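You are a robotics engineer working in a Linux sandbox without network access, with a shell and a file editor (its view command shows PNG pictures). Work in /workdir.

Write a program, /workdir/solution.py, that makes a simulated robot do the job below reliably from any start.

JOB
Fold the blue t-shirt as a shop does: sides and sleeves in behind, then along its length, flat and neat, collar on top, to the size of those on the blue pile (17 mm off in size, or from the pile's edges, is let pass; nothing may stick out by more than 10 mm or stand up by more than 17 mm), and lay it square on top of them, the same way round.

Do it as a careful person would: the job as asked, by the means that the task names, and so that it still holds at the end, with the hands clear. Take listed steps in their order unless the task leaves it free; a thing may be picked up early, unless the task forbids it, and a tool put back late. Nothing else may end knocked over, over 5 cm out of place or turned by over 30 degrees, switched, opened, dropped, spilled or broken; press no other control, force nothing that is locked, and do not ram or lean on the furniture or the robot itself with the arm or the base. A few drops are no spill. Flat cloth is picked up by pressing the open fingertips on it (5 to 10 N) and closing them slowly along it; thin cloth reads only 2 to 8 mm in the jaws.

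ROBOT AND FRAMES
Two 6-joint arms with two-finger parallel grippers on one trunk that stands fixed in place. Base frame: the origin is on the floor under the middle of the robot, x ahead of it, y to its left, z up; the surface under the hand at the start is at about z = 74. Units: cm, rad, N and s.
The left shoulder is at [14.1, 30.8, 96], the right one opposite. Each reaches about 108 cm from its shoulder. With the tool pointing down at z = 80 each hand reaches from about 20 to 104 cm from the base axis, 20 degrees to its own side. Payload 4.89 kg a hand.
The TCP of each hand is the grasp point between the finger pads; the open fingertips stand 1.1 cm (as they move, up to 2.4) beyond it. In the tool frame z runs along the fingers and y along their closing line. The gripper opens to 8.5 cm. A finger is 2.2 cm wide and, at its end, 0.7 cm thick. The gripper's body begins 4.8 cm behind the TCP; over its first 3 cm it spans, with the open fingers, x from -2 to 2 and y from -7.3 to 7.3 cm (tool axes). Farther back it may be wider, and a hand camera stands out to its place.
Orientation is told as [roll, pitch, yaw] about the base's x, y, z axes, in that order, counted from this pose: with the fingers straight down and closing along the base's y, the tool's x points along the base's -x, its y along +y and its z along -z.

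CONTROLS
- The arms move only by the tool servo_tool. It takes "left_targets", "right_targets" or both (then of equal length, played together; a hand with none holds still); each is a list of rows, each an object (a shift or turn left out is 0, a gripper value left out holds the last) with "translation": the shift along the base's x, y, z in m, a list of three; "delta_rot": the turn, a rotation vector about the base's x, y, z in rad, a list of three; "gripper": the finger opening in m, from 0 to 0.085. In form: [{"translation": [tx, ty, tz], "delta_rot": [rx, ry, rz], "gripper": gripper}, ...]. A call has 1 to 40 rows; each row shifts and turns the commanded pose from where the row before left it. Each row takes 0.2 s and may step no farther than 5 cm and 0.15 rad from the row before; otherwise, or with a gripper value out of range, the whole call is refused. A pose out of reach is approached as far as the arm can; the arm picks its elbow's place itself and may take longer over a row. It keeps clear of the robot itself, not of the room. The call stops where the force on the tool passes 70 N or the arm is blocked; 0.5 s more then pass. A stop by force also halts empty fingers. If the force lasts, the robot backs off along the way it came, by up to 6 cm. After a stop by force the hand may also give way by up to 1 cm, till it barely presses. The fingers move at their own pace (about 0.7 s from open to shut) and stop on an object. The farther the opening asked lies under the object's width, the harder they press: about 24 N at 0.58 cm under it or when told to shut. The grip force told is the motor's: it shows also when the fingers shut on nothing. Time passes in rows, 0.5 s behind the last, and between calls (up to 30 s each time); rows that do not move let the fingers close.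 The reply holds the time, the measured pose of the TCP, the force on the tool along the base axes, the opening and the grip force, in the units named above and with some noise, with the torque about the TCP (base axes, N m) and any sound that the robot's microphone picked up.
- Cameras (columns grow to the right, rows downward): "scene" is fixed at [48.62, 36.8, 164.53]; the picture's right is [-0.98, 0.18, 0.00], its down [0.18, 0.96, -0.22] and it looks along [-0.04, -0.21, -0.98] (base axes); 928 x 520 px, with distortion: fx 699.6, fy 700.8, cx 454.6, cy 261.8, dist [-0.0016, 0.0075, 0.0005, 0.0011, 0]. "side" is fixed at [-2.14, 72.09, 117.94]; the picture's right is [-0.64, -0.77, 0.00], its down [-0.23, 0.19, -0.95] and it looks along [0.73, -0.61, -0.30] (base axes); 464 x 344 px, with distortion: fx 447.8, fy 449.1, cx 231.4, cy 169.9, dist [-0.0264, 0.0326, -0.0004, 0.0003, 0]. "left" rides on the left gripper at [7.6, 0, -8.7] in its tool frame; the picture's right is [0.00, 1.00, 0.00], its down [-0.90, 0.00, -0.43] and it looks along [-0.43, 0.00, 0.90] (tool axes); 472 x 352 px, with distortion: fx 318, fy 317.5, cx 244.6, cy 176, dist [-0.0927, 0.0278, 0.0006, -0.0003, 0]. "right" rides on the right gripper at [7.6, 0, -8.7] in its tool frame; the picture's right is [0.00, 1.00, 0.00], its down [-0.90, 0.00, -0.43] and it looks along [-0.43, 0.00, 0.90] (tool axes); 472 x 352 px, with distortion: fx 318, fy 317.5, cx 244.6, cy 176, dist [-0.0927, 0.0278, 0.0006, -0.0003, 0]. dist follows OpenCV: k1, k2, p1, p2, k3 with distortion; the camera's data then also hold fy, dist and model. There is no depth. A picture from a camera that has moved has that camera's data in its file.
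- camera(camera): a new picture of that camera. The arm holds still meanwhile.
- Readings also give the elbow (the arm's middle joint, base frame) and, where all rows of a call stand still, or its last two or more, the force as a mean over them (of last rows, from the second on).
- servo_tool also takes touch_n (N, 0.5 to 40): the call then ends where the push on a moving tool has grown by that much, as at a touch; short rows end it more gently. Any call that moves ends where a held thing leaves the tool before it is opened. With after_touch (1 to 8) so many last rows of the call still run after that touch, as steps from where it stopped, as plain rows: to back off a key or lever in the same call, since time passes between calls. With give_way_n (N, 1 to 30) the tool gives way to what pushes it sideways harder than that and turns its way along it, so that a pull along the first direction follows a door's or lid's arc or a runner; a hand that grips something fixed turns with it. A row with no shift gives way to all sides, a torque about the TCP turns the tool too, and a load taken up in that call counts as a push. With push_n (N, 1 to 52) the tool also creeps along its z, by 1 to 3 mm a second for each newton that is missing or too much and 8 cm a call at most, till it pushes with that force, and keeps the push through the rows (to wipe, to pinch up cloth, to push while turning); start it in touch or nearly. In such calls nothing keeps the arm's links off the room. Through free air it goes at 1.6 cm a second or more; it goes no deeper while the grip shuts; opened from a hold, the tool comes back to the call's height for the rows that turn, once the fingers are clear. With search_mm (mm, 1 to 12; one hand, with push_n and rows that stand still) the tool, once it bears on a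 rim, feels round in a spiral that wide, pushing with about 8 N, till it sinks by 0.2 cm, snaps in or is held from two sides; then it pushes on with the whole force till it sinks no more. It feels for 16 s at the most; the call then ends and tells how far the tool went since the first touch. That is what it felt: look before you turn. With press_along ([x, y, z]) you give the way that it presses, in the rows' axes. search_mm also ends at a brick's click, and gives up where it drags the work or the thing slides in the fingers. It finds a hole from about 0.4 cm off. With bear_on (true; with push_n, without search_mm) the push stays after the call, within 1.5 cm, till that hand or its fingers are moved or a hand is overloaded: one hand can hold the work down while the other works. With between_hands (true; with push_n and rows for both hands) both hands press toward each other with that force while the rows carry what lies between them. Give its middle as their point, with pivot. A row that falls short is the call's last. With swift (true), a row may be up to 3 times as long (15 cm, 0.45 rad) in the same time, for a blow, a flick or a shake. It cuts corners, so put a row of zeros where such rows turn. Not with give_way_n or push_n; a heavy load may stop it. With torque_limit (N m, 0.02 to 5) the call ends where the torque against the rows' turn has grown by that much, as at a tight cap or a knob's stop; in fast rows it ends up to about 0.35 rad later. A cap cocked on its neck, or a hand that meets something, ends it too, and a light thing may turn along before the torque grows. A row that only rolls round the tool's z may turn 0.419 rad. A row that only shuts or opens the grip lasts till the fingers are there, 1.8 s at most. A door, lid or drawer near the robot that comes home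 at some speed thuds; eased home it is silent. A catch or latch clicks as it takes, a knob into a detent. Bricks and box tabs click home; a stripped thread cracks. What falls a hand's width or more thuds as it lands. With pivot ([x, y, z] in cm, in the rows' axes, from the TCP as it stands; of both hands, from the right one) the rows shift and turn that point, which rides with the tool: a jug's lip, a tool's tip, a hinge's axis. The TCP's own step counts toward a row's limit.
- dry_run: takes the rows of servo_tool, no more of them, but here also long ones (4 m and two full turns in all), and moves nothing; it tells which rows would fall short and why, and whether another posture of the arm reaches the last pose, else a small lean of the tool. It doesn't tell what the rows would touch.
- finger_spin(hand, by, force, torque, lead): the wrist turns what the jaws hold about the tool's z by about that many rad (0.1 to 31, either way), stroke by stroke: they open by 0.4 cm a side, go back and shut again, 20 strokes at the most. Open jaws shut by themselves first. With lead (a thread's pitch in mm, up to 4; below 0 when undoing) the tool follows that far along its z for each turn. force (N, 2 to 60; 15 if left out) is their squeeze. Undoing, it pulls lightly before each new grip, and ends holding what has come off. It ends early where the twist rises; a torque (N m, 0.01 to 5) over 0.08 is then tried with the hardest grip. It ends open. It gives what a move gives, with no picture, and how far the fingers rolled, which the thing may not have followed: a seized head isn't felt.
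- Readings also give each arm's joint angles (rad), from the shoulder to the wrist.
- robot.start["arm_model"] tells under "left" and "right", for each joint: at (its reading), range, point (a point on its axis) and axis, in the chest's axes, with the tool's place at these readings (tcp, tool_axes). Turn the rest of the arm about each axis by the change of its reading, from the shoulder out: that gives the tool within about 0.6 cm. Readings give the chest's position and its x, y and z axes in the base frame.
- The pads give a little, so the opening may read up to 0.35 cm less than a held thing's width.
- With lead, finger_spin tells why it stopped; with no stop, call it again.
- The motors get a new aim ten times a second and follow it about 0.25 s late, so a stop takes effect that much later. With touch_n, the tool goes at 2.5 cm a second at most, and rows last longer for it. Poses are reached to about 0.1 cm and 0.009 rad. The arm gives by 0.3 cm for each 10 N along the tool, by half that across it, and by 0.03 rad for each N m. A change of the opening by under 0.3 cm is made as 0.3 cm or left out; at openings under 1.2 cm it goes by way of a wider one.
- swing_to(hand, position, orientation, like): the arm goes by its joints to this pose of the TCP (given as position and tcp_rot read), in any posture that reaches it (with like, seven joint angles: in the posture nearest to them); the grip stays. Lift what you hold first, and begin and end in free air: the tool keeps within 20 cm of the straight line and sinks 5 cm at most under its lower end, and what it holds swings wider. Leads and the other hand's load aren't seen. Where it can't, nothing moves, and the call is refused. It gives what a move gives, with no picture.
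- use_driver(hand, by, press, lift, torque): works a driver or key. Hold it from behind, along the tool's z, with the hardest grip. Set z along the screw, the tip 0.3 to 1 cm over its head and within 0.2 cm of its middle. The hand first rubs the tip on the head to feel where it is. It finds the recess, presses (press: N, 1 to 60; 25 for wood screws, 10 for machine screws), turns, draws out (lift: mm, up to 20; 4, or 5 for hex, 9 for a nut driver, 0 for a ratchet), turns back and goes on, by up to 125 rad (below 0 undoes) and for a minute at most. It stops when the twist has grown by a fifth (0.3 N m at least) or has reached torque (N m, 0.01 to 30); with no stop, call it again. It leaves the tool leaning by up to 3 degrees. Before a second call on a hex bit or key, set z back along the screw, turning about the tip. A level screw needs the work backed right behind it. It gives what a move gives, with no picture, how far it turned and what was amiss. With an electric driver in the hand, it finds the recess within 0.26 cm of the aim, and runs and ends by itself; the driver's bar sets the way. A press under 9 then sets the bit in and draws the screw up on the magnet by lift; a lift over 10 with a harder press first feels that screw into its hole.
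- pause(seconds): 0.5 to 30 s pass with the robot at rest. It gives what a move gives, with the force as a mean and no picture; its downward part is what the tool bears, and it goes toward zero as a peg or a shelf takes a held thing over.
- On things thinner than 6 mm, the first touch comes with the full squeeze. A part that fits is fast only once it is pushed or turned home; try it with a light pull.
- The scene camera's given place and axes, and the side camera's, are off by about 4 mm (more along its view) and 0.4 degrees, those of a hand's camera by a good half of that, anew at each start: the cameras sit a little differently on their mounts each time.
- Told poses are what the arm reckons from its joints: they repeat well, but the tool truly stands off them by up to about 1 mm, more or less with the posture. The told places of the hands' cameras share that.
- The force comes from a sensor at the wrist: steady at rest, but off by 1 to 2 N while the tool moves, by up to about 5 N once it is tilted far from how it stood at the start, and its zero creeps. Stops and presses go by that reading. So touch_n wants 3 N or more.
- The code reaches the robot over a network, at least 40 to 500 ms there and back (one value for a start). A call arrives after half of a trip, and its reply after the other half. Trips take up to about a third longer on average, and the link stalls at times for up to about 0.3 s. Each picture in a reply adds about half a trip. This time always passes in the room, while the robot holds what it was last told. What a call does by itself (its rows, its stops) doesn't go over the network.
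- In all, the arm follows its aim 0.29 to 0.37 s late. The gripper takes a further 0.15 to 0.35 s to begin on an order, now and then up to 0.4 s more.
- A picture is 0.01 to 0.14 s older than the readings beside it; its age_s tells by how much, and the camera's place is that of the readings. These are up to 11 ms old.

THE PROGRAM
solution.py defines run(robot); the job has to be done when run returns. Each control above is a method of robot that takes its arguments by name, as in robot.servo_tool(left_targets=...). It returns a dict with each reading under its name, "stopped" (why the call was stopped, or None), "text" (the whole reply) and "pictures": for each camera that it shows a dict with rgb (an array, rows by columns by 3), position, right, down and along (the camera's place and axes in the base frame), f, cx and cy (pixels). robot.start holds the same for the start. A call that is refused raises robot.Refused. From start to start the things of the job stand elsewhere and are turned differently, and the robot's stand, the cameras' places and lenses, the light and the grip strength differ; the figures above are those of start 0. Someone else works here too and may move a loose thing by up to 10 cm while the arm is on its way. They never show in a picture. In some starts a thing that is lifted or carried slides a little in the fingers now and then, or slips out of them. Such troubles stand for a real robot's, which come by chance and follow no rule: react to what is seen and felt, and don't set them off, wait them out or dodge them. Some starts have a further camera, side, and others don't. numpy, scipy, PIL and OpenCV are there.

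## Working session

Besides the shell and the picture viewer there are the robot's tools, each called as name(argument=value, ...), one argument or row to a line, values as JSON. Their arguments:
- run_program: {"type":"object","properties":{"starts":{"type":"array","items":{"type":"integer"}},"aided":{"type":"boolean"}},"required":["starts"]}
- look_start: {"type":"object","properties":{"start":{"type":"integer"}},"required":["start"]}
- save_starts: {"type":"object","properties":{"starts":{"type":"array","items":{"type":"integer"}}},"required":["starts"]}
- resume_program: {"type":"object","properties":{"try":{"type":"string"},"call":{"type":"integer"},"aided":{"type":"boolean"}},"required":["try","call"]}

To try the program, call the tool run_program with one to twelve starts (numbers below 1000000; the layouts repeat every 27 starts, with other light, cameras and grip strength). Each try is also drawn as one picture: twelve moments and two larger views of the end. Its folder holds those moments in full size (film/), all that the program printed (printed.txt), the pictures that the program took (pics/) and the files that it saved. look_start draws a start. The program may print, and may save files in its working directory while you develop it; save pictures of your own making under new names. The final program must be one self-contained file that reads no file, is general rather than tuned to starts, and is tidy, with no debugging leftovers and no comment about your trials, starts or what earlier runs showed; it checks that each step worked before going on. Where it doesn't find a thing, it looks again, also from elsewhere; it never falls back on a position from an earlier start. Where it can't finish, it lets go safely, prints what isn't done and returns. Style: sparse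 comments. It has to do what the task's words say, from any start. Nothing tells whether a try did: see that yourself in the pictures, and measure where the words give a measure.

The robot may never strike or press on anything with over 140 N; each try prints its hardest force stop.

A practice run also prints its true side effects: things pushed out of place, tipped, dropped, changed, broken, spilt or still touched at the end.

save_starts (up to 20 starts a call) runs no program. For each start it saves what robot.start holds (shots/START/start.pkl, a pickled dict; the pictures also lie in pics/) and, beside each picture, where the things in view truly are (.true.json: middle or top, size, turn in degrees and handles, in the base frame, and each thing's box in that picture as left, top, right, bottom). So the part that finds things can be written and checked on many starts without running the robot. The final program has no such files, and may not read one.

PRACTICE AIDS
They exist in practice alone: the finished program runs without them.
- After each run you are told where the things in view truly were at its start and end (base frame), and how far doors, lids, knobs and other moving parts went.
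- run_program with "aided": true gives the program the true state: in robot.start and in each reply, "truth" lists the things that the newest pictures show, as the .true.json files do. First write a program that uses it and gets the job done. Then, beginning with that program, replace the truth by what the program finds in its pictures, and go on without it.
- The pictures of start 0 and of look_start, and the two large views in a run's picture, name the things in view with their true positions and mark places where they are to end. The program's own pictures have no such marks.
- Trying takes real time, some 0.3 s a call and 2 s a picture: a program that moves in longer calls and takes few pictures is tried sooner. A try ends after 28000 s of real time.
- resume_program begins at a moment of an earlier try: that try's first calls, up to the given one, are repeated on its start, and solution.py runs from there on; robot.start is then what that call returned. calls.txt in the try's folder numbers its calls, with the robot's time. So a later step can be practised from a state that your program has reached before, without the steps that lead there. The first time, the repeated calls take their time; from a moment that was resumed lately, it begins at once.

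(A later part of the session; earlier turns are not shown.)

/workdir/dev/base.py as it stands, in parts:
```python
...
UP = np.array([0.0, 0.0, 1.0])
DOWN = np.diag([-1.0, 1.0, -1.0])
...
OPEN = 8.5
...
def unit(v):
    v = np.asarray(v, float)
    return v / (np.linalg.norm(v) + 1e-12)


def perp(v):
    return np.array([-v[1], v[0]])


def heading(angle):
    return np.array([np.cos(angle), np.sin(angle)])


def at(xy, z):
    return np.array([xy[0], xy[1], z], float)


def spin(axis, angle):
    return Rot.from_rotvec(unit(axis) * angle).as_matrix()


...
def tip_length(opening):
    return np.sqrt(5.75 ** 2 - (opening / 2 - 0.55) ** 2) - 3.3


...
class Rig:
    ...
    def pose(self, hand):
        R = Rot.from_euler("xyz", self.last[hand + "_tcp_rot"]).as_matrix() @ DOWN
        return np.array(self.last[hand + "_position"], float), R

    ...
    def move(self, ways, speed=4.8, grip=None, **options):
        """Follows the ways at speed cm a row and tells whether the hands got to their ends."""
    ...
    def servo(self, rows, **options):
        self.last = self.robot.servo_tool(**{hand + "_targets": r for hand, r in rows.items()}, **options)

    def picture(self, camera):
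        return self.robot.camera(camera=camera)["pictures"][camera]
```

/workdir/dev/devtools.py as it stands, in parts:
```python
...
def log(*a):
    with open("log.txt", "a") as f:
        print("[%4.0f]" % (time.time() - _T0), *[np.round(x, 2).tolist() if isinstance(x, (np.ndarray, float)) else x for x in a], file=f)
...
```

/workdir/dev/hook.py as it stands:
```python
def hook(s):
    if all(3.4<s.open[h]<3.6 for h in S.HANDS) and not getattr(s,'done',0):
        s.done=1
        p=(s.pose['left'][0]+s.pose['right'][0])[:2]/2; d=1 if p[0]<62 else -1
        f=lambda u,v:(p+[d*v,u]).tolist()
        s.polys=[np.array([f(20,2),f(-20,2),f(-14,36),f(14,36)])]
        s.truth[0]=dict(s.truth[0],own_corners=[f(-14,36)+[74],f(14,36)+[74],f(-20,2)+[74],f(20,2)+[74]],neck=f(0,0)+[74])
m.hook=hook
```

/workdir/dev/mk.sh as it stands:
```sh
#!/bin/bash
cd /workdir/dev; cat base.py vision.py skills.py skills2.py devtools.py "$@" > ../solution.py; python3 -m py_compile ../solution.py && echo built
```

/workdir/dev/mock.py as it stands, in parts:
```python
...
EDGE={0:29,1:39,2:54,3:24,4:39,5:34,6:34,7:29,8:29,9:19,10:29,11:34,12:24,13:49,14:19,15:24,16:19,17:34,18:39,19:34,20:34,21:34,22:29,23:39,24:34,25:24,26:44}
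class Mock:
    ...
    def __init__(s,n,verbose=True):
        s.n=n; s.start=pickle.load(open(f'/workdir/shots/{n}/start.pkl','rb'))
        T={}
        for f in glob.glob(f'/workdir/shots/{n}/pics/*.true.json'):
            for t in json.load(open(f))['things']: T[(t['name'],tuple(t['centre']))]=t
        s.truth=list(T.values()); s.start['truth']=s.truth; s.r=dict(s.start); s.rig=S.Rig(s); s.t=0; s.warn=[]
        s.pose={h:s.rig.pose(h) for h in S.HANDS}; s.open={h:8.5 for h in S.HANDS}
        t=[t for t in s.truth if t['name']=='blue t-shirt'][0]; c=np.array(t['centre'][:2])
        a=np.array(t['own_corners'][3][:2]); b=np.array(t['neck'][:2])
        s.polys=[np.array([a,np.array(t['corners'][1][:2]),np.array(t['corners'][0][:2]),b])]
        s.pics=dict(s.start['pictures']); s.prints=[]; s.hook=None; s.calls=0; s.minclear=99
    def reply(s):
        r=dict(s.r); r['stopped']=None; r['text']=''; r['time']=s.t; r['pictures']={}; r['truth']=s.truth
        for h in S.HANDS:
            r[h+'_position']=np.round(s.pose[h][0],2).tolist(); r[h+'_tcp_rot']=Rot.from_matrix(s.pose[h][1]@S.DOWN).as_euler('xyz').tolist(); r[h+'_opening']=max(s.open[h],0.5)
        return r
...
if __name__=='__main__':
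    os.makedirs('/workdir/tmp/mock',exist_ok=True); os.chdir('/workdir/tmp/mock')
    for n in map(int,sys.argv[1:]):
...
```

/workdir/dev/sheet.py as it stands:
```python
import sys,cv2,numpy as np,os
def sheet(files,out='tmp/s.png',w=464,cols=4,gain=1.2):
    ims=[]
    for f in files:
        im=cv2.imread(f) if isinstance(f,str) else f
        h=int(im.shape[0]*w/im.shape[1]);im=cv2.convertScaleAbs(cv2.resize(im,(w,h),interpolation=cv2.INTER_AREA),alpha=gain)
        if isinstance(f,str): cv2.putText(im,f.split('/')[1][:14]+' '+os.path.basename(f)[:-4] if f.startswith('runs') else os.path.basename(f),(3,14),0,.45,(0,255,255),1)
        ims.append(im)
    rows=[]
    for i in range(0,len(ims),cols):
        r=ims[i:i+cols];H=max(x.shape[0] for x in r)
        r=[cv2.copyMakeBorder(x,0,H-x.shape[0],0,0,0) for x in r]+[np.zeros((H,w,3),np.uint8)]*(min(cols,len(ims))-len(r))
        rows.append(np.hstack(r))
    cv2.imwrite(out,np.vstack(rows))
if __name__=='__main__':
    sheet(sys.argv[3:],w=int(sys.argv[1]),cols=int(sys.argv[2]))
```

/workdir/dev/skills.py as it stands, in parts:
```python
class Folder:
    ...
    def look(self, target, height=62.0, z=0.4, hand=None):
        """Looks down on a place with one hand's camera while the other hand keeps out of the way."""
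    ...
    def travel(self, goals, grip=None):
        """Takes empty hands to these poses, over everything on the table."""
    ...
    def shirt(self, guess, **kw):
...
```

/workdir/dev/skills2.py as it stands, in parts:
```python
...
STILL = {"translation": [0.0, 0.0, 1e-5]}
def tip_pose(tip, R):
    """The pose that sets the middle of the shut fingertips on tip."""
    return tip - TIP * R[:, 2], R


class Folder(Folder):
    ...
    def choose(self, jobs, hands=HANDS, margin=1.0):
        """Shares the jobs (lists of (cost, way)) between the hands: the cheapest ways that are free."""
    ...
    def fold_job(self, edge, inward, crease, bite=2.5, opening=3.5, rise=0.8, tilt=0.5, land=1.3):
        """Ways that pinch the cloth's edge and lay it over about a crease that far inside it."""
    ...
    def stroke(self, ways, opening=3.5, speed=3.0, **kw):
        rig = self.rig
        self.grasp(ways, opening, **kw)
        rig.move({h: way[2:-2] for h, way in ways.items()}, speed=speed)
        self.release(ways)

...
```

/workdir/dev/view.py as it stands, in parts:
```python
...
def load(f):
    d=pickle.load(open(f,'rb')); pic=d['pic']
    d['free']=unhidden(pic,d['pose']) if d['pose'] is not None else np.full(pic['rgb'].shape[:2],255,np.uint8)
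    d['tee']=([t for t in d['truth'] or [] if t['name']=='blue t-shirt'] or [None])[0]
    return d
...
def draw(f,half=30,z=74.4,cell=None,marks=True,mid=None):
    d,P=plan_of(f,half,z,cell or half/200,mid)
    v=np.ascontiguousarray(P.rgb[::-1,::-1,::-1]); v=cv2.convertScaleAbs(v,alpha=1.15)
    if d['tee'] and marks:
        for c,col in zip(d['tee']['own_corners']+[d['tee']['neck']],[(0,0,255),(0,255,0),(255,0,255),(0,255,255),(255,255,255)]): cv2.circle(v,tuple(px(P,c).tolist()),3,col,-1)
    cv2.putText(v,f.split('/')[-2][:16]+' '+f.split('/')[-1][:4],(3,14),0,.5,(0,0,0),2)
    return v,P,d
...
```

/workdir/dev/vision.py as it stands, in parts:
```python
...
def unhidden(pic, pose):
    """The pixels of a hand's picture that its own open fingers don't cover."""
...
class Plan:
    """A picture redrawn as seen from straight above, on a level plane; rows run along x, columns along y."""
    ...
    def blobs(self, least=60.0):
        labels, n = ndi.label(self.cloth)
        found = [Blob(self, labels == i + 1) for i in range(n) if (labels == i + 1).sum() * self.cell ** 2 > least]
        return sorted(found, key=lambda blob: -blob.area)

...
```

```bash
cd /workdir && cut -c1-220 runs/008_start4/log.txt && python3 dev/sheet.py 400 4 $(ls runs/008_start4/pics/*.png | tail -11)
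```

```text
[ 281] top (-1, 0, 1)
[ 284] #1 t=122.0 n=11  ('r', [65.49, -23.27, 85.21], 8.51, [-2.3, -4.0, 2.3])
[ 286] #2 pic right ([[83.4, -3.8, 75.6], [82.3, 5.0, 76.0], [73.9, 4.3, 75.6], [73.4, -2.0, 75.5]], [84.7, 0.2, 74.2], 0.28, 77.9)
[ 290] #3 t=126.3 n=15  ('l', [61.79, -0.51, 83.12], 6.53, [1.3, -1.5, 0.3])
[ 294] #4 t=128.2 n=5  ('l', [63.97, -0.53, 78.3], 6.53, [0.8, -1.3, 0.5])
[ 296] #5 pic right ([[83.4, -3.8, 75.6], [82.3, 5.0, 76.0], [73.9, 4.3, 75.6], [73.4, -2.0, 75.5]], [84.7, 0.2, 74.2], 0.28, 77.9)
[ 311] #6 t=131.7 n=9  ('l', [63.22, -0.51, 76.6], 0.36, [1.3, -1.3, 1.7])
[ 314] #7 pic right ([[83.2, -4.0, 75.8], [82.1, 5.0, 76.1], [73.7, 4.2, 75.5], [73.3, -1.9, 75.4]], [84.7, 0.2, 74.2], 0.28, 78.0)
[ 339] #8 t=134.9 n=10  ('l', [76.93, -0.2, 105.58], 0.33, [-0.5, -0.6, -0.9])
[ 339] top (0, 0, -1)
[ 371] #9 t=139.1 n=16  ('r', [59.12, -14.22, 100.43], 8.51, [-1.1, -1.2, 0.7])
[ 374] #10 pic right ([[77.0, -4.3, 81.4], [83.8, 2.1, 83.4], [77.3, 5.6, 87.8], [74.3, -7.2, 80.1]], [79.6, 1.0, 81.7], 0.14, 105.2)
[ 418] #11 t=145.2 n=24  ('l', [82.81, 47.07, 105.57], 0.33, [-0.1, -0.2, -0.5])
[ 422] #12 pic right ([[83.3, 50.7, 81.2], [76.5, 46.1, 83.1], [82.5, 41.4, 87.3], [84.2, 52.0, 79.7]], [80.0, 46.2, 81.7], 0.12, 105.2)
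[ 425] #13 pic side ([[83.2, 50.9, 81.2], [76.8, 46.5, 83.1], [82.5, 41.3, 87.3], [85.3, 54.7, 79.9]], [80.3, 45.9, 81.7], 0.13, 105.2)
[ 448] #14 t=148.4 n=8  ('l', [69.64, 47.43, 92.36], 0.33, [1.0, -1.2, -0.4])
[ 451] #15 pic side ([[81.7, 51.2, 74.2], [76.5, 46.2, 80.4], [80.3, 40.9, 79.2], [83.1, 55.1, 74.1]], [80.7, 46.6, 74.3], 0.19, 92.0)
[ 474] #16 t=151.0 n=7  ('l', [57.05, 47.93, 83.39], 0.33, [1.4, -1.4, 0.1])
[ 477] #17 pic side ([[80.0, 52.5, 80.0], [72.4, 46.2, 80.4], [73.9, 41.0, 81.0], [80.3, 56.2, 76.6]], [80.0, 47.1, 80.1], 0.26, 85.8)
[ 494] #18 t=154.7 n=12  ('l', [52.95, 48.0, 92.41], 4.55, [0.6, -1.6, -0.4])
[ 496] #19 pic side ([[80.0, 52.5, 79.9], [72.4, 46.2, 80.4], [73.9, 41.0, 80.9], [80.2, 56.2, 76.5]], [80.0, 47.1, 80.1], 0.26, 85.6)
[ 500] #20 t=158.7 n=13  ('l', [72.53, 47.52, 105.24], 8.51, [-0.7, -0.3, 0.2]) ('r', [40.01, -42.04, 112.03], 8.51, [0.1, -0.4, -0.1])
[ 501] #21 pic left ([[80.0, 52.5, 79.9], [72.4, 46.2, 80.4], [73.9, 41.0, 80.9], [80.2, 56.2, 76.5]], [80.0, 47.1, 80.1], 0.26, 85.6)
```

View /workdir/tmp/s.png

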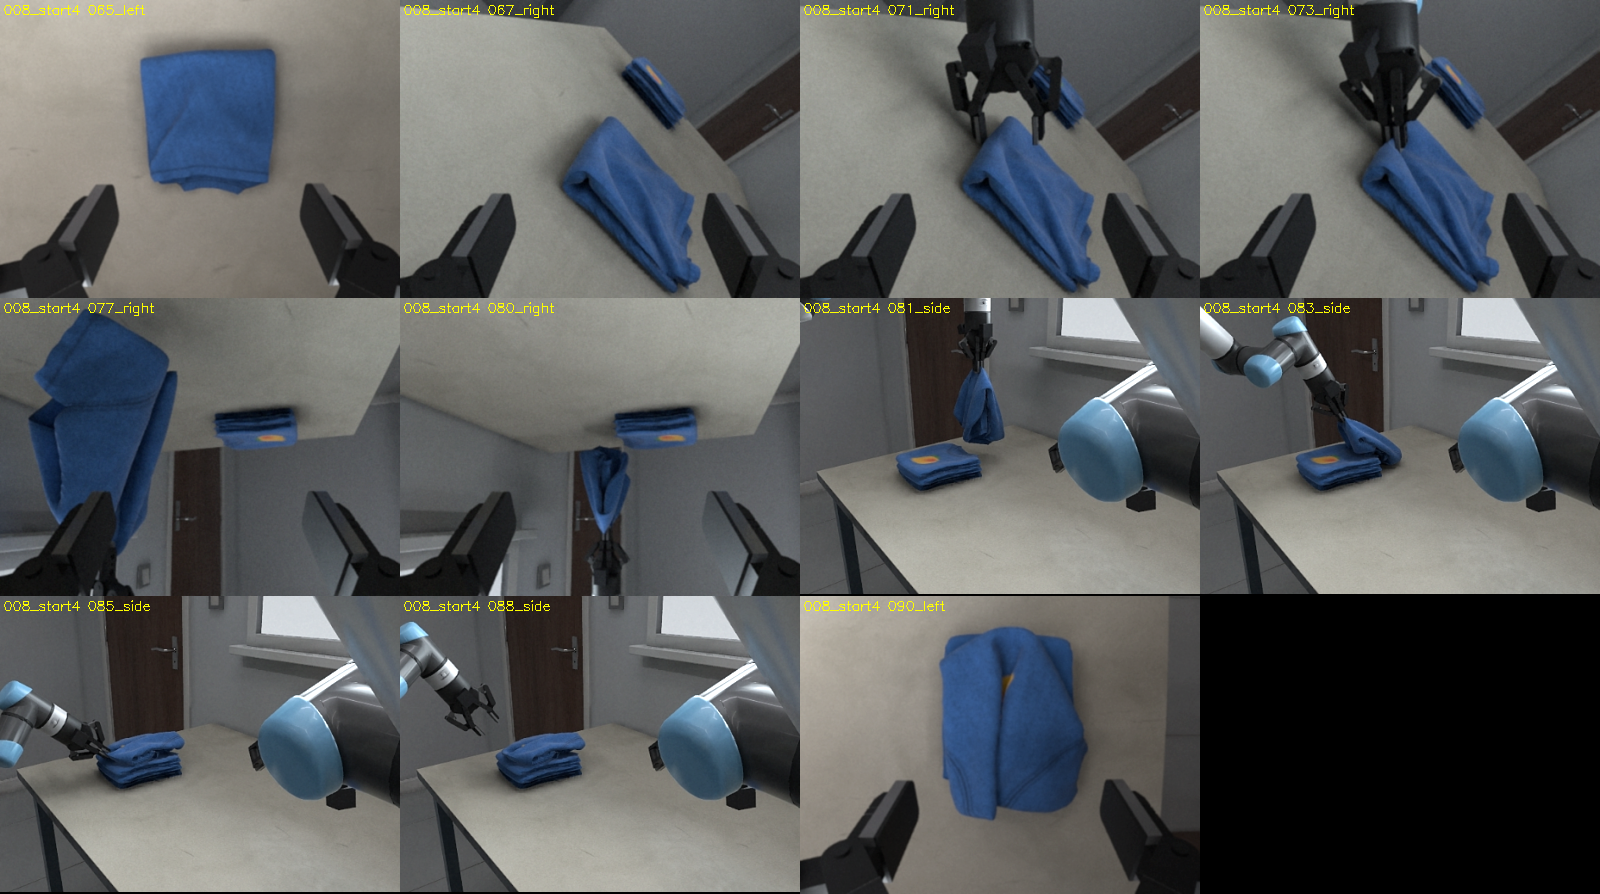

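```bash
cd /workdir
python3 - <<'E'
import sys,json,glob,pickle; sys.path.insert(0,'dev')
from view import *
from mock import EDGE
for s in range(27):
    T={}
    for f in glob.glob(f'shots/{s}/pics/*.true.json'):
        for t in json.load(open(f))['things']: T[(t['name'],tuple(t['centre']))]=t
    p=[t for t in T.values() if t['name'].startswith('folded')]
    h=[t for t in T.values() if t['name']=='blue t-shirt'][0]
    d=np.array(h['neck'][:2])-h['own_corners'][3][:2]
    if not p: print(s,'none',h['centre']); continue
    t=max(p,key=lambda t:t['centre'][2]); c=np.array(t['centre'][:2]); v=heading(np.radians(t['yaw']+90)); u=perp(v)
    B=np.array([6,-42])
    print(s,'edge',EDGE[s],'pile',c,'x-edge %.0f'%(c[0]-EDGE[s]),'dir',t['yaw']+90,'R near %.0f far %.0f'%(np.linalg.norm(c-9*v-7*u-B),np.linalg.norm(c+10*v-7*u-B)),'heap',h['centre'][:2],'heapdir %.0f'%np.degrees(np.arctan2(d[1],d[0])))
E
```

```text
0 edge 29 pile [51.5 77.9] x-edge 22 dir 5.0 R near 118 far 127 heap [62.8, 36.5] heapdir 127
1 edge 39 pile [73.  68.3] x-edge 34 dir -1.0 R near 119 far 129 heap [69.2, 39.2] heapdir 134
2 edge 54 pile [90.9 39.9] x-edge 37 dir 6.0 R near 107 far 122 heap [81.1, -6.3] heapdir 99
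3 edge 24 pile [57.2 65.9] x-edge 33 dir -26.0 R near 113 far 113 heap [54.9, 31.4] heapdir 117
4 edge 39 pile [68.2 47.5] x-edge 29 dir -2.0 R near 98 far 109 heap [63.6, 10.2] heapdir 111
5 none [62.6, 40.3, 76.6]
6 edge 34 pile [59.5 34.8] x-edge 26 dir -18.0 R near 85 far 91 heap [62.9, -6.8] heapdir 98
7 edge 29 pile [53.6 84.5] x-edge 25 dir 18.0 R near 124 far 136 heap [62.0, 38.8] heapdir 104
8 edge 29 pile [49.3 78.3] x-edge 20 dir 0.0 R near 118 far 125 heap [59.6, 47.4] heapdir 117
9 edge 19 pile [48.  84.3] x-edge 29 dir -4.0 R near 124 far 129 heap [41.5, 42.3] heapdir 108
10 edge 29 pile [63.  74.4] x-edge 34 dir 1.0 R near 119 far 128 heap [55.8, 33.8] heapdir 86
11 edge 34 pile [52.2 73.4] x-edge 18 dir -15.0 R near 117 far 119 heap [53.5, 35.7] heapdir 86
12 edge 24 pile [58.5 65.7] x-edge 34 dir -22.0 R near 113 far 114 heap [53.9, 32.3] heapdir 134
13 edge 49 pile [71.7 32.9] x-edge 23 dir -21.0 R near 90 far 97 heap [77.5, -1.6] heapdir 99
14 edge 19 pile [52.3 75.3] x-edge 33 dir 26.0 R near 115 far 129 heap [50.1, 33.4] heapdir 95
15 edge 24 pile [42.2 21.7] x-edge 18 dir -6.0 R near 63 far 72 heap [49.5, -19.5] heapdir 131
16 edge 19 pile [44.2 68. ] x-edge 25 dir 23.0 R near 105 far 119 heap [52.4, 33.1] heapdir 117
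17 edge 34 pile [58.  36.3] x-edge 24 dir 6.0 R near 83 far 96 heap [62.7, -6.5] heapdir 94
18 edge 39 pile [58.6 72.9] x-edge 20 dir -9.0 R near 117 far 123 heap [70.9, 36.4] heapdir 134
19 edge 34 pile [52.7 60.4] x-edge 19 dir 1.0 R near 102 far 111 heap [67.2, 25.0] heapdir 115
20 edge 34 pile [49.4 80.9] x-edge 15 dir -4.0 R near 121 far 127 heap [64.2, 33.9] heapdir 111
21 edge 34 pile [64.2 38. ] x-edge 30 dir 21.0 R near 88 far 104 heap [58.4, -2.3] heapdir 117
22 edge 29 pile [65.  59.9] x-edge 36 dir -20.0 R near 110 far 113 heap [59.8, 32.3] heapdir 121
23 edge 39 pile [63.5 55.6] x-edge 24 dir 29.0 R near 102 far 119 heap [66.1, 26.0] heapdir 93
24 edge 34 pile [66.3 74. ] x-edge 32 dir -2.0 R near 121 far 129 heap [63.7, 25.6] heapdir 100
25 edge 24 pile [49.4 72.5] x-edge 25 dir -26.0 R near 117 far 115 heap [54.5, 33.0] heapdir 107
26 edge 44 pile [71.5 43. ] x-edge 28 dir -7.0 R near 97 far 107 heap [71.1, 2.8] heapdir 88
```

```bash
cd /workdir && cat > dev/e6.py <<'E'

def leaning(v, tilt, side):
    return spin(np.cross(at(v, 0), UP), tilt) @ spin(UP, np.arctan2(v[1], v[0]) + side * np.pi / 2) @ DOWN

def rect(blob, v):
    (x, y), (a, b), ang = cv2.minAreaRect(blob.outline.astype(np.float32))
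    ax = [heading(np.radians(ang) + k * np.pi / 2) for k in range(4)]
    k = int(np.argmax([w @ v for w in ax]))
    log("rect", np.array([x, y, np.degrees(np.arctan2(ax[k][1], ax[k][0])), (a, b)[k % 2], (b, a)[k % 2]]), blob.area)
    return np.array([x, y]), ax[k], (a, b)[k % 2], (b, a)[k % 2]

def slide(f, c, goal, yaw0, turn, push=4.0, z=None):
    rig = f.rig; z = z or f.table
    R = spin(UP, yaw0) @ DOWN
    f.travel({"left": (at(c, z + 7), R)}, grip=OPEN)
    rig.move({"left": [(at(c, z + 2.8), R)]})
    rig.move({"left": [(at(c, z + 0.5), R)]}, speed=0.4, touch_n=3)
    h = rig.pose("left")[0][2]
    way = [(at(c + (goal - c) * s, h), spin(UP, turn * s) @ R) for s in (0.5, 1)]
    rig.move({"left": way}, speed=2.0, push_n=push)
    p, S = rig.pose("left")
    rig.move({"left": [(p + 7 * UP, S)]})

def corner_drag(f, c, v, L, W, goal, top, tilt=0.5, w=5.0, bite=3.0, lift=1.8, shots=True):
    rig = f.rig
    u = perp(v); corner = c - v * L / 2 + u * W / 2
    d = unit(c - corner); corner = corner + 0.6 * d
    side = -1 if np.arctan2(d[1], d[0]) > 0 else 1
    R = leaning(d, tilt, side); a = R[:, 2]; n = at(d * np.cos(tilt), np.sin(tilt))
    def low(x, w, z=0.15):
        return at(corner + x * d, f.table + z + 0.7 * np.sin(tilt)) - a * tip_length(w) + n * w / 2, R
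    x0 = bite - w * np.cos(tilt) + 0.5
    f.travel({"left": low(x0, w, 5)}, grip=w)
    rig.move({"left": [low(x0, w, 1), low(x0, w)]}, speed=2)
    ws = np.linspace(w, 0.6, 7); xs = np.linspace(x0, bite - 0.5, 7)
    P = [low(x, k)[0] for x, k in zip(xs, ws)]
    rows = [dict(STILL, gripper=ws[1] / 100)] + [{"translation": ((q - p) / 100).tolist(), "gripper": k / 100} for p, q, k in zip(P, P[1:], list(ws[2:]) + [0])] + [STILL]
    rig.servo({"left": rows})
    g = corner + (bite - 0.3) * d; shift = goal - c
    m = unit(shift); far = np.linalg.norm(shift)
    rig.move({"left": [tip_pose(at(g + 1.5 * m, f.table + 5), R), tip_pose(at(g + 4 * m, top + lift + 0.7), R), tip_pose(at(g + 0.4 * shift, top + lift), R)]}, speed=2)
    rig.picture("side"); rig.picture("scene")
    rig.move({"left": [tip_pose(at(g + 0.7 * shift, top + lift), R)]}, speed=2)
    rig.picture("side")
    rig.move({"left": [tip_pose(at(g + shift, top + 1.2), R)]}, speed=2)
    p, _ = rig.pose("left")
    rig.move({"left": [(p + k * n, R) for k in (0.1, 0.2, 0.4, 0.6, 0.7)] + [(p + 0.7 * n + at(-2.5 * d, 6), R)]}, speed=2, grip=4.5)
    rig.picture("side")

def run(robot):
    f = Folder(robot); rig = f.rig
    rig.wall = 39 + 68
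    pc, pv, top = np.array([68.0, 47.5]), heading(np.radians(-2)), 80.2
    pic = robot.start["pictures"]["left"]
    blob = Plan(pic, unhidden(pic, rig.pose("left")), (64, 0), 75.0).blobs()[0]
    if robot.start["time"] > 110:
        c, v, L, W = rect(blob, np.array([1.0, 0]))
        start = pc + 24 * pv - 21 * perp(pv)
        slide(f, c, start, np.pi / 2, 0)
        c, v, L, W = rect(f.shirt(start, height=42, z=1.2), v)
        corner_drag(f, c, v, L, W, pc, top)
        f.look(pc, height=42, z=7.5)
    else:
        o, v = np.array([42.4, -0.84]), unit([1, 0.01]); u = perp(v)
        q = (blob.outline - o) @ np.array([u, v]).T
        L = q[:, 1].max(); sh = np.mean([q[abs(q[:, 0] - s * 7) < 0.4, 1].max() for s in (1, -1)]); log(L, sh)
        jobs = [f.fold_job(o + s * 7 * u + sh * v, -v, sh - (L - 22.3), bite=3.0, opening=4.0, land=2.2) for s in (1, -1)]
        ways = f.choose(jobs)
        f.stroke(ways, opening=4.0, speed=4, high=0.45)
        c, v, L, W = rect(f.shirt(o + 10 * v, height=42, z=1.2), -v)
        slide(f, c, c + [10, 10], -np.pi / 2, np.pi)
        c, v, L, W = rect(f.shirt(c + [10, 10], height=42, z=1.2), -v)
E
dev/mk.sh e6.py && cat > tmp/t2.py <<'E'
import sys,pickle; sys.path.insert(0,'dev')
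from mock import *
m=Mock(int(sys.argv[3]) if len(sys.argv)>3 else 4); d=pickle.load(open(sys.argv[1],'rb'))
m.pose={'left':d['pose'],'right':(np.array([40,-48,112.]),S.DOWN)}; m.t=float(sys.argv[2])
b=S.Plan(d['pic'],S.unhidden(d['pic'],d['pose']),(64,0),74.4).blobs()[0]; m.polys=[b.outline[::8]]
m.start=m.reply(); m.start['pictures']={'left':d['pic']}
os.chdir('tmp/mock'); open('log.txt','w'); S.run(m); print(m.t,m.minclear,m.warn)
E
python3 tmp/t2.py runs/007_start4/p021.pkl 118; cut -c1-130 tmp/mock/log.txt;  python3 tmp/t2.py runs/007_start4/p014.pkl 99; cut -c1-150 tmp/mock/log.txt
```

```text
built
151.19999999999945 35.195484308 []
[   0] rect [73.72, -0.48, 1.1, 21.93, 19.98] 406.32
[   0] #1 t=121.6 n=14  ('l', [73.72, -0.48, 81.0], 8.5, [0.0, 0.0, 0.0]) 
[   0] #2 t=122.6 n=1  ('l', [73.73, -0.49, 76.8], 8.5, [0.0, 0.0, 0.0]) 
[   0] #3 t=123.6 n=6 {'touch_n': 3} ('l', [73.72, -0.48, 74.88], 8.5, [0.0, 0.0, 0.0]) 
[   0] #4 t=127.6 n=16 {'push_n': 4.0} ('l', [91.26, 25.67, 74.88], 8.5, [0.0, 0.0, 0.0]) 
[   0] #5 t=128.8 n=2  ('l', [91.26, 25.67, 81.88], 8.5, [0.0, 0.0, 0.0]) 
[   0] #6 t=132.4 n=14  ('l', [84.72, 27.74, 107.01], 8.5, [0.0, 0.0, 0.0]) ('r', [40.0, -42.0, 112.0], 8.5, [0.0, 0.0, 0.0]) 
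[   0] #7 pic left ([[65.3, 9.6, 74.1], [61.8, 15.3, 74.1], [59.6, 18.8, 74.5], [70.3, 3.0, 74.1]], [63.3, 21.7, 74.1], 0.24, 81.3
[   1] #8 t=134.0 n=4  ('l', [78.96, 45.87, 105.44], 8.5, [0.0, 0.0, 0.0]) ('r', [40.0, -42.0, 112.0], 8.5, [0.0, 0.0, 0.0]) 
[   1] #9 pic left ([[65.3, 9.6, 74.1], [61.8, 15.3, 74.1], [59.6, 18.8, 74.5], [70.3, 3.0, 74.1]], [63.3, 21.7, 74.1], 0.24, 81.3
[   1] #10 t=135.2 n=2  ('l', [73.58, 47.72, 105.24], 8.5, [0.0, 0.0, 0.0]) ('r', [40.0, -42.0, 112.0], 8.5, [0.0, 0.0, 0.0]) 
[   1] #11 pic left ([[65.3, 9.6, 74.1], [61.8, 15.3, 74.1], [59.6, 18.8, 74.5], [70.3, 3.0, 74.1]], [63.3, 21.7, 74.1], 0.24, 81.
[   1] rect [68.04, 47.47, -2.01, 26.13, 21.56] 561.48
[   1] #12 t=137.8 n=9  ('l', [56.03, 58.1, 82.38], 5.0, [0.0, 0.0, 0.0]) 
[   1] #13 t=139.2 n=3  ('l', [56.03, 58.11, 77.54], 5.0, [0.0, 0.0, 0.0]) 
[   1] #14 t=141.6 n=8  ('l', [57.0, 57.25, 76.78], 0.5, [0.0, 0.0, 0.0]) 
[   1] #15 t=144.2 n=9  ('l', [56.95, 57.3, 84.13], 0.5, [0.0, 0.0, 0.0]) 
[   1] #16 pic side ([[65.3, 9.6, 74.1], [61.8, 15.3, 74.1], [59.6, 18.8, 74.5], [70.3, 3.0, 74.1]], [63.3, 21.7, 74.1], 0.24, 81.
[   1] #17 pic scene ([[65.3, 9.6, 74.1], [61.8, 15.3, 74.1], [59.6, 18.8, 74.5], [70.3, 3.0, 74.1]], [63.3, 21.7, 74.1], 0.24, 81
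[   1] #18 t=145.2 n=1  ('l', [56.93, 57.3, 84.12], 0.5, [0.0, 0.0, 0.0]) 
[   1] #19 pic side ([[65.3, 9.6, 74.1], [61.8, 15.3, 74.1], [59.6, 18.8, 74.5], [70.3, 3.0, 74.1]], [63.3, 21.7, 74.1], 0.24, 81.
[   1] #20 t=146.2 n=1  ('l', [56.92, 57.31, 83.52], 0.5, [0.0, 0.0, 0.0]) 
[   1] #21 t=148.8 n=9  ('l', [55.51, 58.57, 89.86], 4.5, [0.0, 0.0, 0.0]) 
[   1] #22 pic side ([[65.3, 9.6, 74.1], [61.8, 15.3, 74.1], [59.6, 18.8, 74.5], [70.3, 3.0, 74.1]], [63.3, 21.7, 74.1], 0.24, 81.
[   1] #23 t=151.2 n=8  ('l', [72.2, 47.5, 105.24], 8.5, [0.0, 0.0, 0.0]) ('r', [40.0, -42.0, 112.0], 8.5, [0.0, 0.0, 0.0]) 
[   1] #24 pic left ([[65.3, 9.6, 74.1], [61.8, 15.3, 74.1], [59.6, 18.8, 74.5], [70.3, 3.0, 74.1]], [63.3, 21.7, 74.1], 0.24, 81.
137.00000000000003 1.7616058213764916 []
[   0] 42.25 40.5
[   1] #1 t=103.0 n=16  ('l', [81.83, 6.55, 81.42], 4.0, [0.0, 0.0, 0.0]) ('r', [81.97, -7.44, 81.42], 4.0, [0.0, 0.0, 0.0]) 
[   1] #2 t=104.4 n=3  ('l', [81.83, 6.56, 76.71], 4.0, [0.0, 0.0, 0.0]) ('r', [81.97, -7.45, 76.71], 4.0, [0.0, 0.0, 0.0]) 
[   1] #3 t=106.6 n=7  ('l', [79.98, 6.54, 76.7], 0.5, [0.0, 0.0, 0.0]) ('r', [80.12, -7.47, 76.7], 0.5, [0.0, 0.0, 0.0]) 
[   1] #4 t=110.6 n=16  ('l', [43.57, 6.17, 78.32], 0.5, [0.0, 0.0, 0.0]) ('r', [43.71, -7.83, 78.32], 0.5, [0.0, 0.0, 0.0]) 
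[   1] #5 t=112.8 n=7  ('l', [41.07, 6.15, 83.33], 3.0, [0.0, 0.0, 0.0]) ('r', [41.21, -7.85, 83.33], 3.0, [0.0, 0.0, 0.0]) 
[   1] #6 t=116.4 n=14  ('l', [56.59, -0.74, 105.23], 8.5, [0.0, 0.0, 0.0]) ('r', [40.0, -48.74, 112.0], 8.5, [0.0, 0.0, 0.0]) 
[   1] #7 pic left ([[65.3, 9.6, 74.1], [61.8, 15.3, 74.1], [59.6, 18.8, 74.5], [70.3, 3.0, 74.1]], [63.3, 21.7, 74.1], 0.24, 81.3)
[   1] #8 t=117.6 n=2  ('l', [65.8, -0.7, 105.24], 8.5, [0.0, 0.0, 0.0]) ('r', [40.0, -48.7, 112.0], 8.5, [0.0, 0.0, 0.0]) 
[   1] #9 pic left ([[65.3, 9.6, 74.1], [61.8, 15.3, 74.1], [59.6, 18.8, 74.5], [70.3, 3.0, 74.1]], [63.3, 21.7, 74.1], 0.24, 81.3)
[   1] #10 t=118.6 n=1  ('l', [67.5, -0.7, 105.24], 8.5, [0.0, 0.0, 0.0]) ('r', [40.0, -48.69, 112.0], 8.5, [0.0, 0.0, 0.0]) 
[   1] #11 pic left ([[65.3, 9.6, 74.1], [61.8, 15.3, 74.1], [59.6, 18.8, 74.5], [70.3, 3.0, 74.1]], [63.3, 21.7, 74.1], 0.24, 81.3)
[   1] rect [64.7, -0.8, 180.0, 39.2, 19.4] 723.08
[   1] #12 t=122.2 n=14  ('l', [64.7, -0.79, 81.0], 8.5, [0.0, 0.0, 0.0]) 
[   1] #13 t=123.2 n=1  ('l', [64.71, -0.8, 76.8], 8.5, [0.0, 0.0, 0.0]) 
[   1] #14 t=124.2 n=6 {'touch_n': 3} ('l', [64.7, -0.8, 74.88], 8.5, [0.0, 0.0, 0.0]) 
[   1] #15 t=129.8 n=24 {'push_n': 4.0} ('l', [74.7, 9.21, 74.88], 8.5, [0.0, 0.0, 0.0]) 
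[   1] #16 t=131.0 n=2  ('l', [74.7, 9.21, 81.88], 8.5, [0.0, 0.0, 0.0]) 
[   1] #17 t=134.6 n=14  ('l', [76.19, 10.5, 105.64], 8.5, [0.0, 0.0, 0.0]) ('r', [40.0, -42.0, 112.0], 8.5, [0.0, 0.0, 0.0]) 
[   1] #18 pic left ([[65.3, 9.6, 74.1], [61.8, 15.3, 74.1], [59.6, 18.8, 74.5], [70.3, 3.0, 74.1]], [63.3, 21.7, 74.1], 0.24, 81.3)
[   2] #19 t=136.0 n=3  ('l', [71.69, 1.22, 105.61], 8.5, [0.0, 0.0, 0.0]) ('r', [40.0, -48.45, 112.0], 8.5, [0.0, 0.0, 0.0]) 
[   2] #20 pic left ([[65.3, 9.6, 74.1], [61.8, 15.3, 74.1], [59.6, 18.8, 74.5], [70.3, 3.0, 74.1]], [63.3, 21.7, 74.1], 0.24, 81.3)
[   2] #21 t=137.0 n=1  ('l', [69.4, 1.04, 105.61], 8.5, [0.0, 0.0, 0.0]) ('r', [40.0, -48.67, 112.0], 8.5, [0.0, 0.0, 0.0]) 
[   2] #22 pic left ([[65.3, 9.6, 74.1], [61.8, 15.3, 74.1], [59.6, 18.8, 74.5], [70.3, 3.0, 74.1]], [63.3, 21.7, 74.1], 0.24, 81.3)
[   2] rect [66.98, -0.77, -0.0, 34.6, 19.4] 635.4
```

```bash
cd /workdir && python3 - <<'E'
s=open('dev/e6.py').read()
s=s.replace("""        c, v, L, W = rect(f.shirt(start, height=42, z=1.2), v)
""","""        f.look(start, height=42, z=1.2)
        c = np.array(rig.tee["centre"][:2]) + [0.8, 0]
""")
open('dev/e6.py','w').write(s)
E
dev/mk.sh e6.py
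```

```text
built
```

resume_program(
  try="007_start4",
  call=43,
  aided=true,
)

```text
start 4: the program ran to its end; ended at 157 s after 20 calls; force stops 0; side effects: none; picture: runs/009_start4/film.png
truly, at the start (base frame, cm): blue t-shirt middle [63.6, 10.2, 76.6], its own corners (two of the hem, then the upper outer ends) [[65.3, 9.6, 74.1], [61.8, 15.3, 74.1], [59.6, 18.8, 74.5], [70.3, 3.0, 74.1]], the middle of its top edge [63.3, 21.7, 74.1], 24% lying open; folded blue t-shirt middle [68.2, 47.5, 79.2], turned -92.0 degrees; folded blue t-shirt middle [68.5, 46.8, 77.1], turned -91.0 degrees; folded blue t-shirt middle [69.1, 47.2, 75.0], turned -93.0 degrees
truly, at the end (base frame, cm): blue t-shirt middle [90.3, 25.5, 75.2], its own corners (two of the hem, then the upper outer ends) [[100.7, 21.9, 75.4], [99.7, 30.9, 75.7], [91.3, 30.0, 75.5], [90.8, 24.0, 75.5]], the middle of its top edge [102.0, 26.0, 74.2], 28% lying open; folded blue t-shirt middle [71.0, 45.6, 79.2], turned -93.0 degrees; folded blue t-shirt middle [66.1, 49.4, 77.1], turned -101.0 degrees; folded blue t-shirt middle [67.0, 49.8, 75.0], turned -102.0 degrees
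```

resume_program(
  try="007_start4",
  call=36,
  aided=true,
)

```text
start 4: the program ran to its end; ended at 137 s after 14 calls; force stops 0; side effects: none; picture: runs/010_start4/film.png
truly, at the start (base frame, cm): blue t-shirt middle [63.6, 10.2, 76.6], its own corners (two of the hem, then the upper outer ends) [[65.3, 9.6, 74.1], [61.8, 15.3, 74.1], [59.6, 18.8, 74.5], [70.3, 3.0, 74.1]], the middle of its top edge [63.3, 21.7, 74.1], 24% lying open; folded blue t-shirt middle [68.2, 47.5, 79.2], turned -92.0 degrees; folded blue t-shirt middle [68.5, 46.8, 77.1], turned -91.0 degrees; folded blue t-shirt middle [69.1, 47.2, 75.0], turned -93.0 degrees
truly, at the end (base frame, cm): blue t-shirt middle [58.8, 8.9, 75.2], its own corners (two of the hem, then the upper outer ends) [[68.6, 12.0, 74.7], [67.2, 2.9, 74.9], [61.4, 6.6, 74.5], [60.5, 10.7, 74.5]], the middle of its top edge [70.1, 7.9, 74.3], 29% lying open
```

```bash
cd /workdir; for r in 009 010; do ls -l --time-style=full-iso runs/${r}_start4/log.txt; cut -c1-200 runs/${r}_start4/log.txt; done
```

```text
-rw-r--r-- 1 agent agent 2243 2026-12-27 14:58:27.541727483 +0000 runs/009_start4/log.txt
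[   1] rect [73.72, -0.48, 1.1, 21.94, 19.98] 406.04
[   5] #1 t=122.7 n=14  ('l', [73.8, -0.52, 80.94], 8.51, [0.1, -0.5, 0.0])
[  10] #2 t=123.8 n=1  ('l', [73.72, -0.48, 76.86], 8.51, [0.0, -0.8, 0.2])
[  24] #3 t=125.5 n=6 {'touch_n': 3} ('l', [73.75, -0.48, 76.01], 8.51, [0.1, -0.4, 2.2]) stopped in row 5 (left hand): the force on the tool changed by as much as was asked; the commanded pose now li
[  62] #4 t=129.6 n=16 {'push_n': 4.0} ('l', [91.19, 25.61, 75.97], 8.51, [-0.7, -1.8, 4.5])
[  71] #5 t=130.9 n=2  ('l', [91.22, 25.6, 82.77], 8.51, [0.4, -0.2, -0.4])
[  75] #6 t=134.5 n=13  ('l', [84.79, 27.76, 107.01], 8.51, [0.2, 0.0, -0.3]) ('r', [40.01, -42.05, 111.96], 8.51, [0.1, -1.3, -0.3])
[  77] #7 pic left ([[100.7, 21.9, 75.4], [99.7, 30.9, 75.7], [91.3, 30.1, 75.5], [90.8, 24.0, 75.5]], [101.9, 26.0, 74.2], 0.28, 77.9)
[  80] #8 t=137.5 n=8  ('l', [80.47, 34.69, 82.4], 5.05, [1.5, -1.0, 0.3])
[  83] #9 t=139.3 n=4  ('l', [80.6, 34.71, 79.47], 4.95, [-0.8, -5.3, 40.0])
[  98] #10 t=142.2 n=8  ('l', [81.51, 33.88, 76.94], 0.0, [0.8, 0.2, 4.8])
[ 112] #11 t=145.3 n=11  ('l', [72.3, 42.61, 83.93], 0.0, [1.7, -0.6, 0.1])
[ 113] #12 pic side ([[100.7, 21.9, 75.4], [99.7, 30.9, 75.7], [91.3, 30.0, 75.5], [90.8, 24.0, 75.5]], [102.0, 26.0, 74.2], 0.28, 77.9)
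[ 116] #13 pic scene ([[100.7, 21.9, 75.4], [99.7, 30.9, 75.7], [91.3, 30.0, 75.5], [90.8, 24.0, 75.5]], [102.0, 26.0, 74.2], 0.28, 77.9)
[ 118] #14 t=147.9 n=5  ('l', [65.31, 49.27, 84.14], 0.0, [1.5, -1.2, 0.2])
[ 119] #15 pic side ([[100.7, 21.9, 75.4], [99.7, 30.9, 75.7], [91.3, 30.0, 75.5], [90.8, 24.0, 75.5]], [102.0, 26.0, 74.2], 0.28, 77.9)
[ 122] #16 t=150.2 n=5  ('l', [58.4, 55.9, 83.5], 0.0, [1.5, -1.4, 0.5])
[ 124] #17 t=152.9 n=9  ('l', [57.09, 57.11, 89.92], 4.52, [1.8, -1.0, 0.1])
[ 126] #18 pic side ([[100.7, 21.9, 75.4], [99.7, 30.9, 75.7], [91.3, 30.0, 75.5], [90.8, 24.0, 75.5]], [102.0, 26.0, 74.2], 0.28, 77.9)
[ 130] #19 t=156.7 n=8  ('l', [72.15, 47.57, 105.16], 8.51, [-0.6, 0.1, 0.2]) ('r', [40.01, -41.95, 111.96], 8.51, [0.3, -0.7, 0.2])
[ 132] #20 pic left ([[100.7, 21.9, 75.4], [99.7, 30.9, 75.7], [91.3, 30.0, 75.5], [90.8, 24.0, 75.5]], [102.0, 26.0, 74.2], 0.28, 77.9)
-rw-r--r-- 1 agent agent 1877 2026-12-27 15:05:14.913724049 +0000 runs/010_start4/log.txt
[ 163] 42.25 40.5
[ 168] #1 t=104.2 n=16  ('l', [81.81, 6.53, 81.44], 4.03, [0.3, -0.5, 1.0]) ('r', [81.89, -7.36, 81.38], 3.99, [0.4, -0.5, 0.0])
[ 174] #2 t=105.7 n=3  ('l', [81.84, 6.53, 76.77], 4.03, [0.0, -0.4, 1.2]) ('r', [82.01, -7.48, 76.78], 3.99, [0.3, -0.7, 1.0])
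[ 197] #3 t=108.2 n=7  ('l', [79.97, 6.53, 76.88], 0.33, [1.0, -0.8, 5.6]) ('r', [80.24, -7.49, 76.88], 0.23, [1.1, -0.5, 2.6])
[ 233] #4 t=112.4 n=16  ('l', [43.54, 6.2, 78.24], 0.33, [0.8, -1.0, 1.6]) ('r', [43.64, -7.83, 78.23], 0.23, [0.1, -0.3, -0.3])
[ 258] #5 t=115.3 n=7  ('l', [41.14, 6.17, 83.21], 3.0, [0.4, -0.9, -0.5]) ('r', [41.21, -7.91, 83.3], 3.04, [-0.2, -0.6, -0.7])
[ 269] #6 t=119.1 n=14  ('l', [56.54, -0.73, 105.21], 8.51, [-0.2, 0.5, 0.2]) ('r', [40.0, -48.66, 112.0], 8.51, [0.1, -0.1, -0.1])
[ 271] #7 pic left ([[42.2, -4.7, 74.7], [42.5, 4.5, 75.3], [48.7, 1.5, 74.5], [50.0, -2.5, 74.5]], [40.3, -0.6, 74.5], 0.28, 78.5)
[ 271] rect [50.23, -0.73, -174.81, 21.67, 20.04] 401.76
[ 275] #8 t=123.2 n=14  ('l', [50.24, -0.74, 81.0], 8.51, [0.0, -0.5, 0.4])
[ 278] #9 t=124.3 n=1  ('l', [50.27, -0.74, 76.85], 8.51, [-0.2, -0.5, 0.6])
[ 291] #10 t=126.0 n=6 {'touch_n': 3} ('l', [50.21, -0.76, 75.89], 8.51, [-0.1, 0.1, 1.9]) stopped in row 5 (left hand): the force on the tool changed by as much as was asked; the commanded pose now l
[ 341] #11 t=131.7 n=24 {'push_n': 4.0} ('l', [60.27, 9.31, 75.71], 8.51, [-0.9, 0.0, 4.6])
[ 352] #12 t=133.0 n=2  ('l', [60.24, 9.36, 82.59], 8.51, [-0.3, -0.2, 0.2])
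[ 356] #13 t=136.6 n=13  ('l', [64.46, 9.21, 105.25], 8.51, [-0.9, 0.0, -0.1]) ('r', [39.96, -41.94, 111.95], 8.51, [0.1, -0.7, -0.3])
[ 358] #14 pic left ([[68.6, 12.0, 74.7], [67.2, 2.9, 74.9], [61.4, 6.6, 74.5], [60.5, 10.7, 74.5]], [70.1, 7.9, 74.3], 0.29, 78.2)
[ 358] rect [59.23, 8.73, -2.29, 21.61, 20.11] 406.88
```

```bash
cd /workdir && python3 - <<'E'
import sys; sys.path.insert(0,'dev')
from view import *
ims=[draw(f,16,75.2)[0] for f in ('runs/010_start4/p007.pkl','runs/010_start4/p014.pkl')]+[draw('runs/009_start4/p007.pkl',24,75.2,mid=(85,32))[0]]
ims+=sorted(glob.glob('runs/009_start4/pics/*.png'))[-5:]
sheet(ims,w=400,cols=4,gain=1.1)
E
```

```text
(no output)
```

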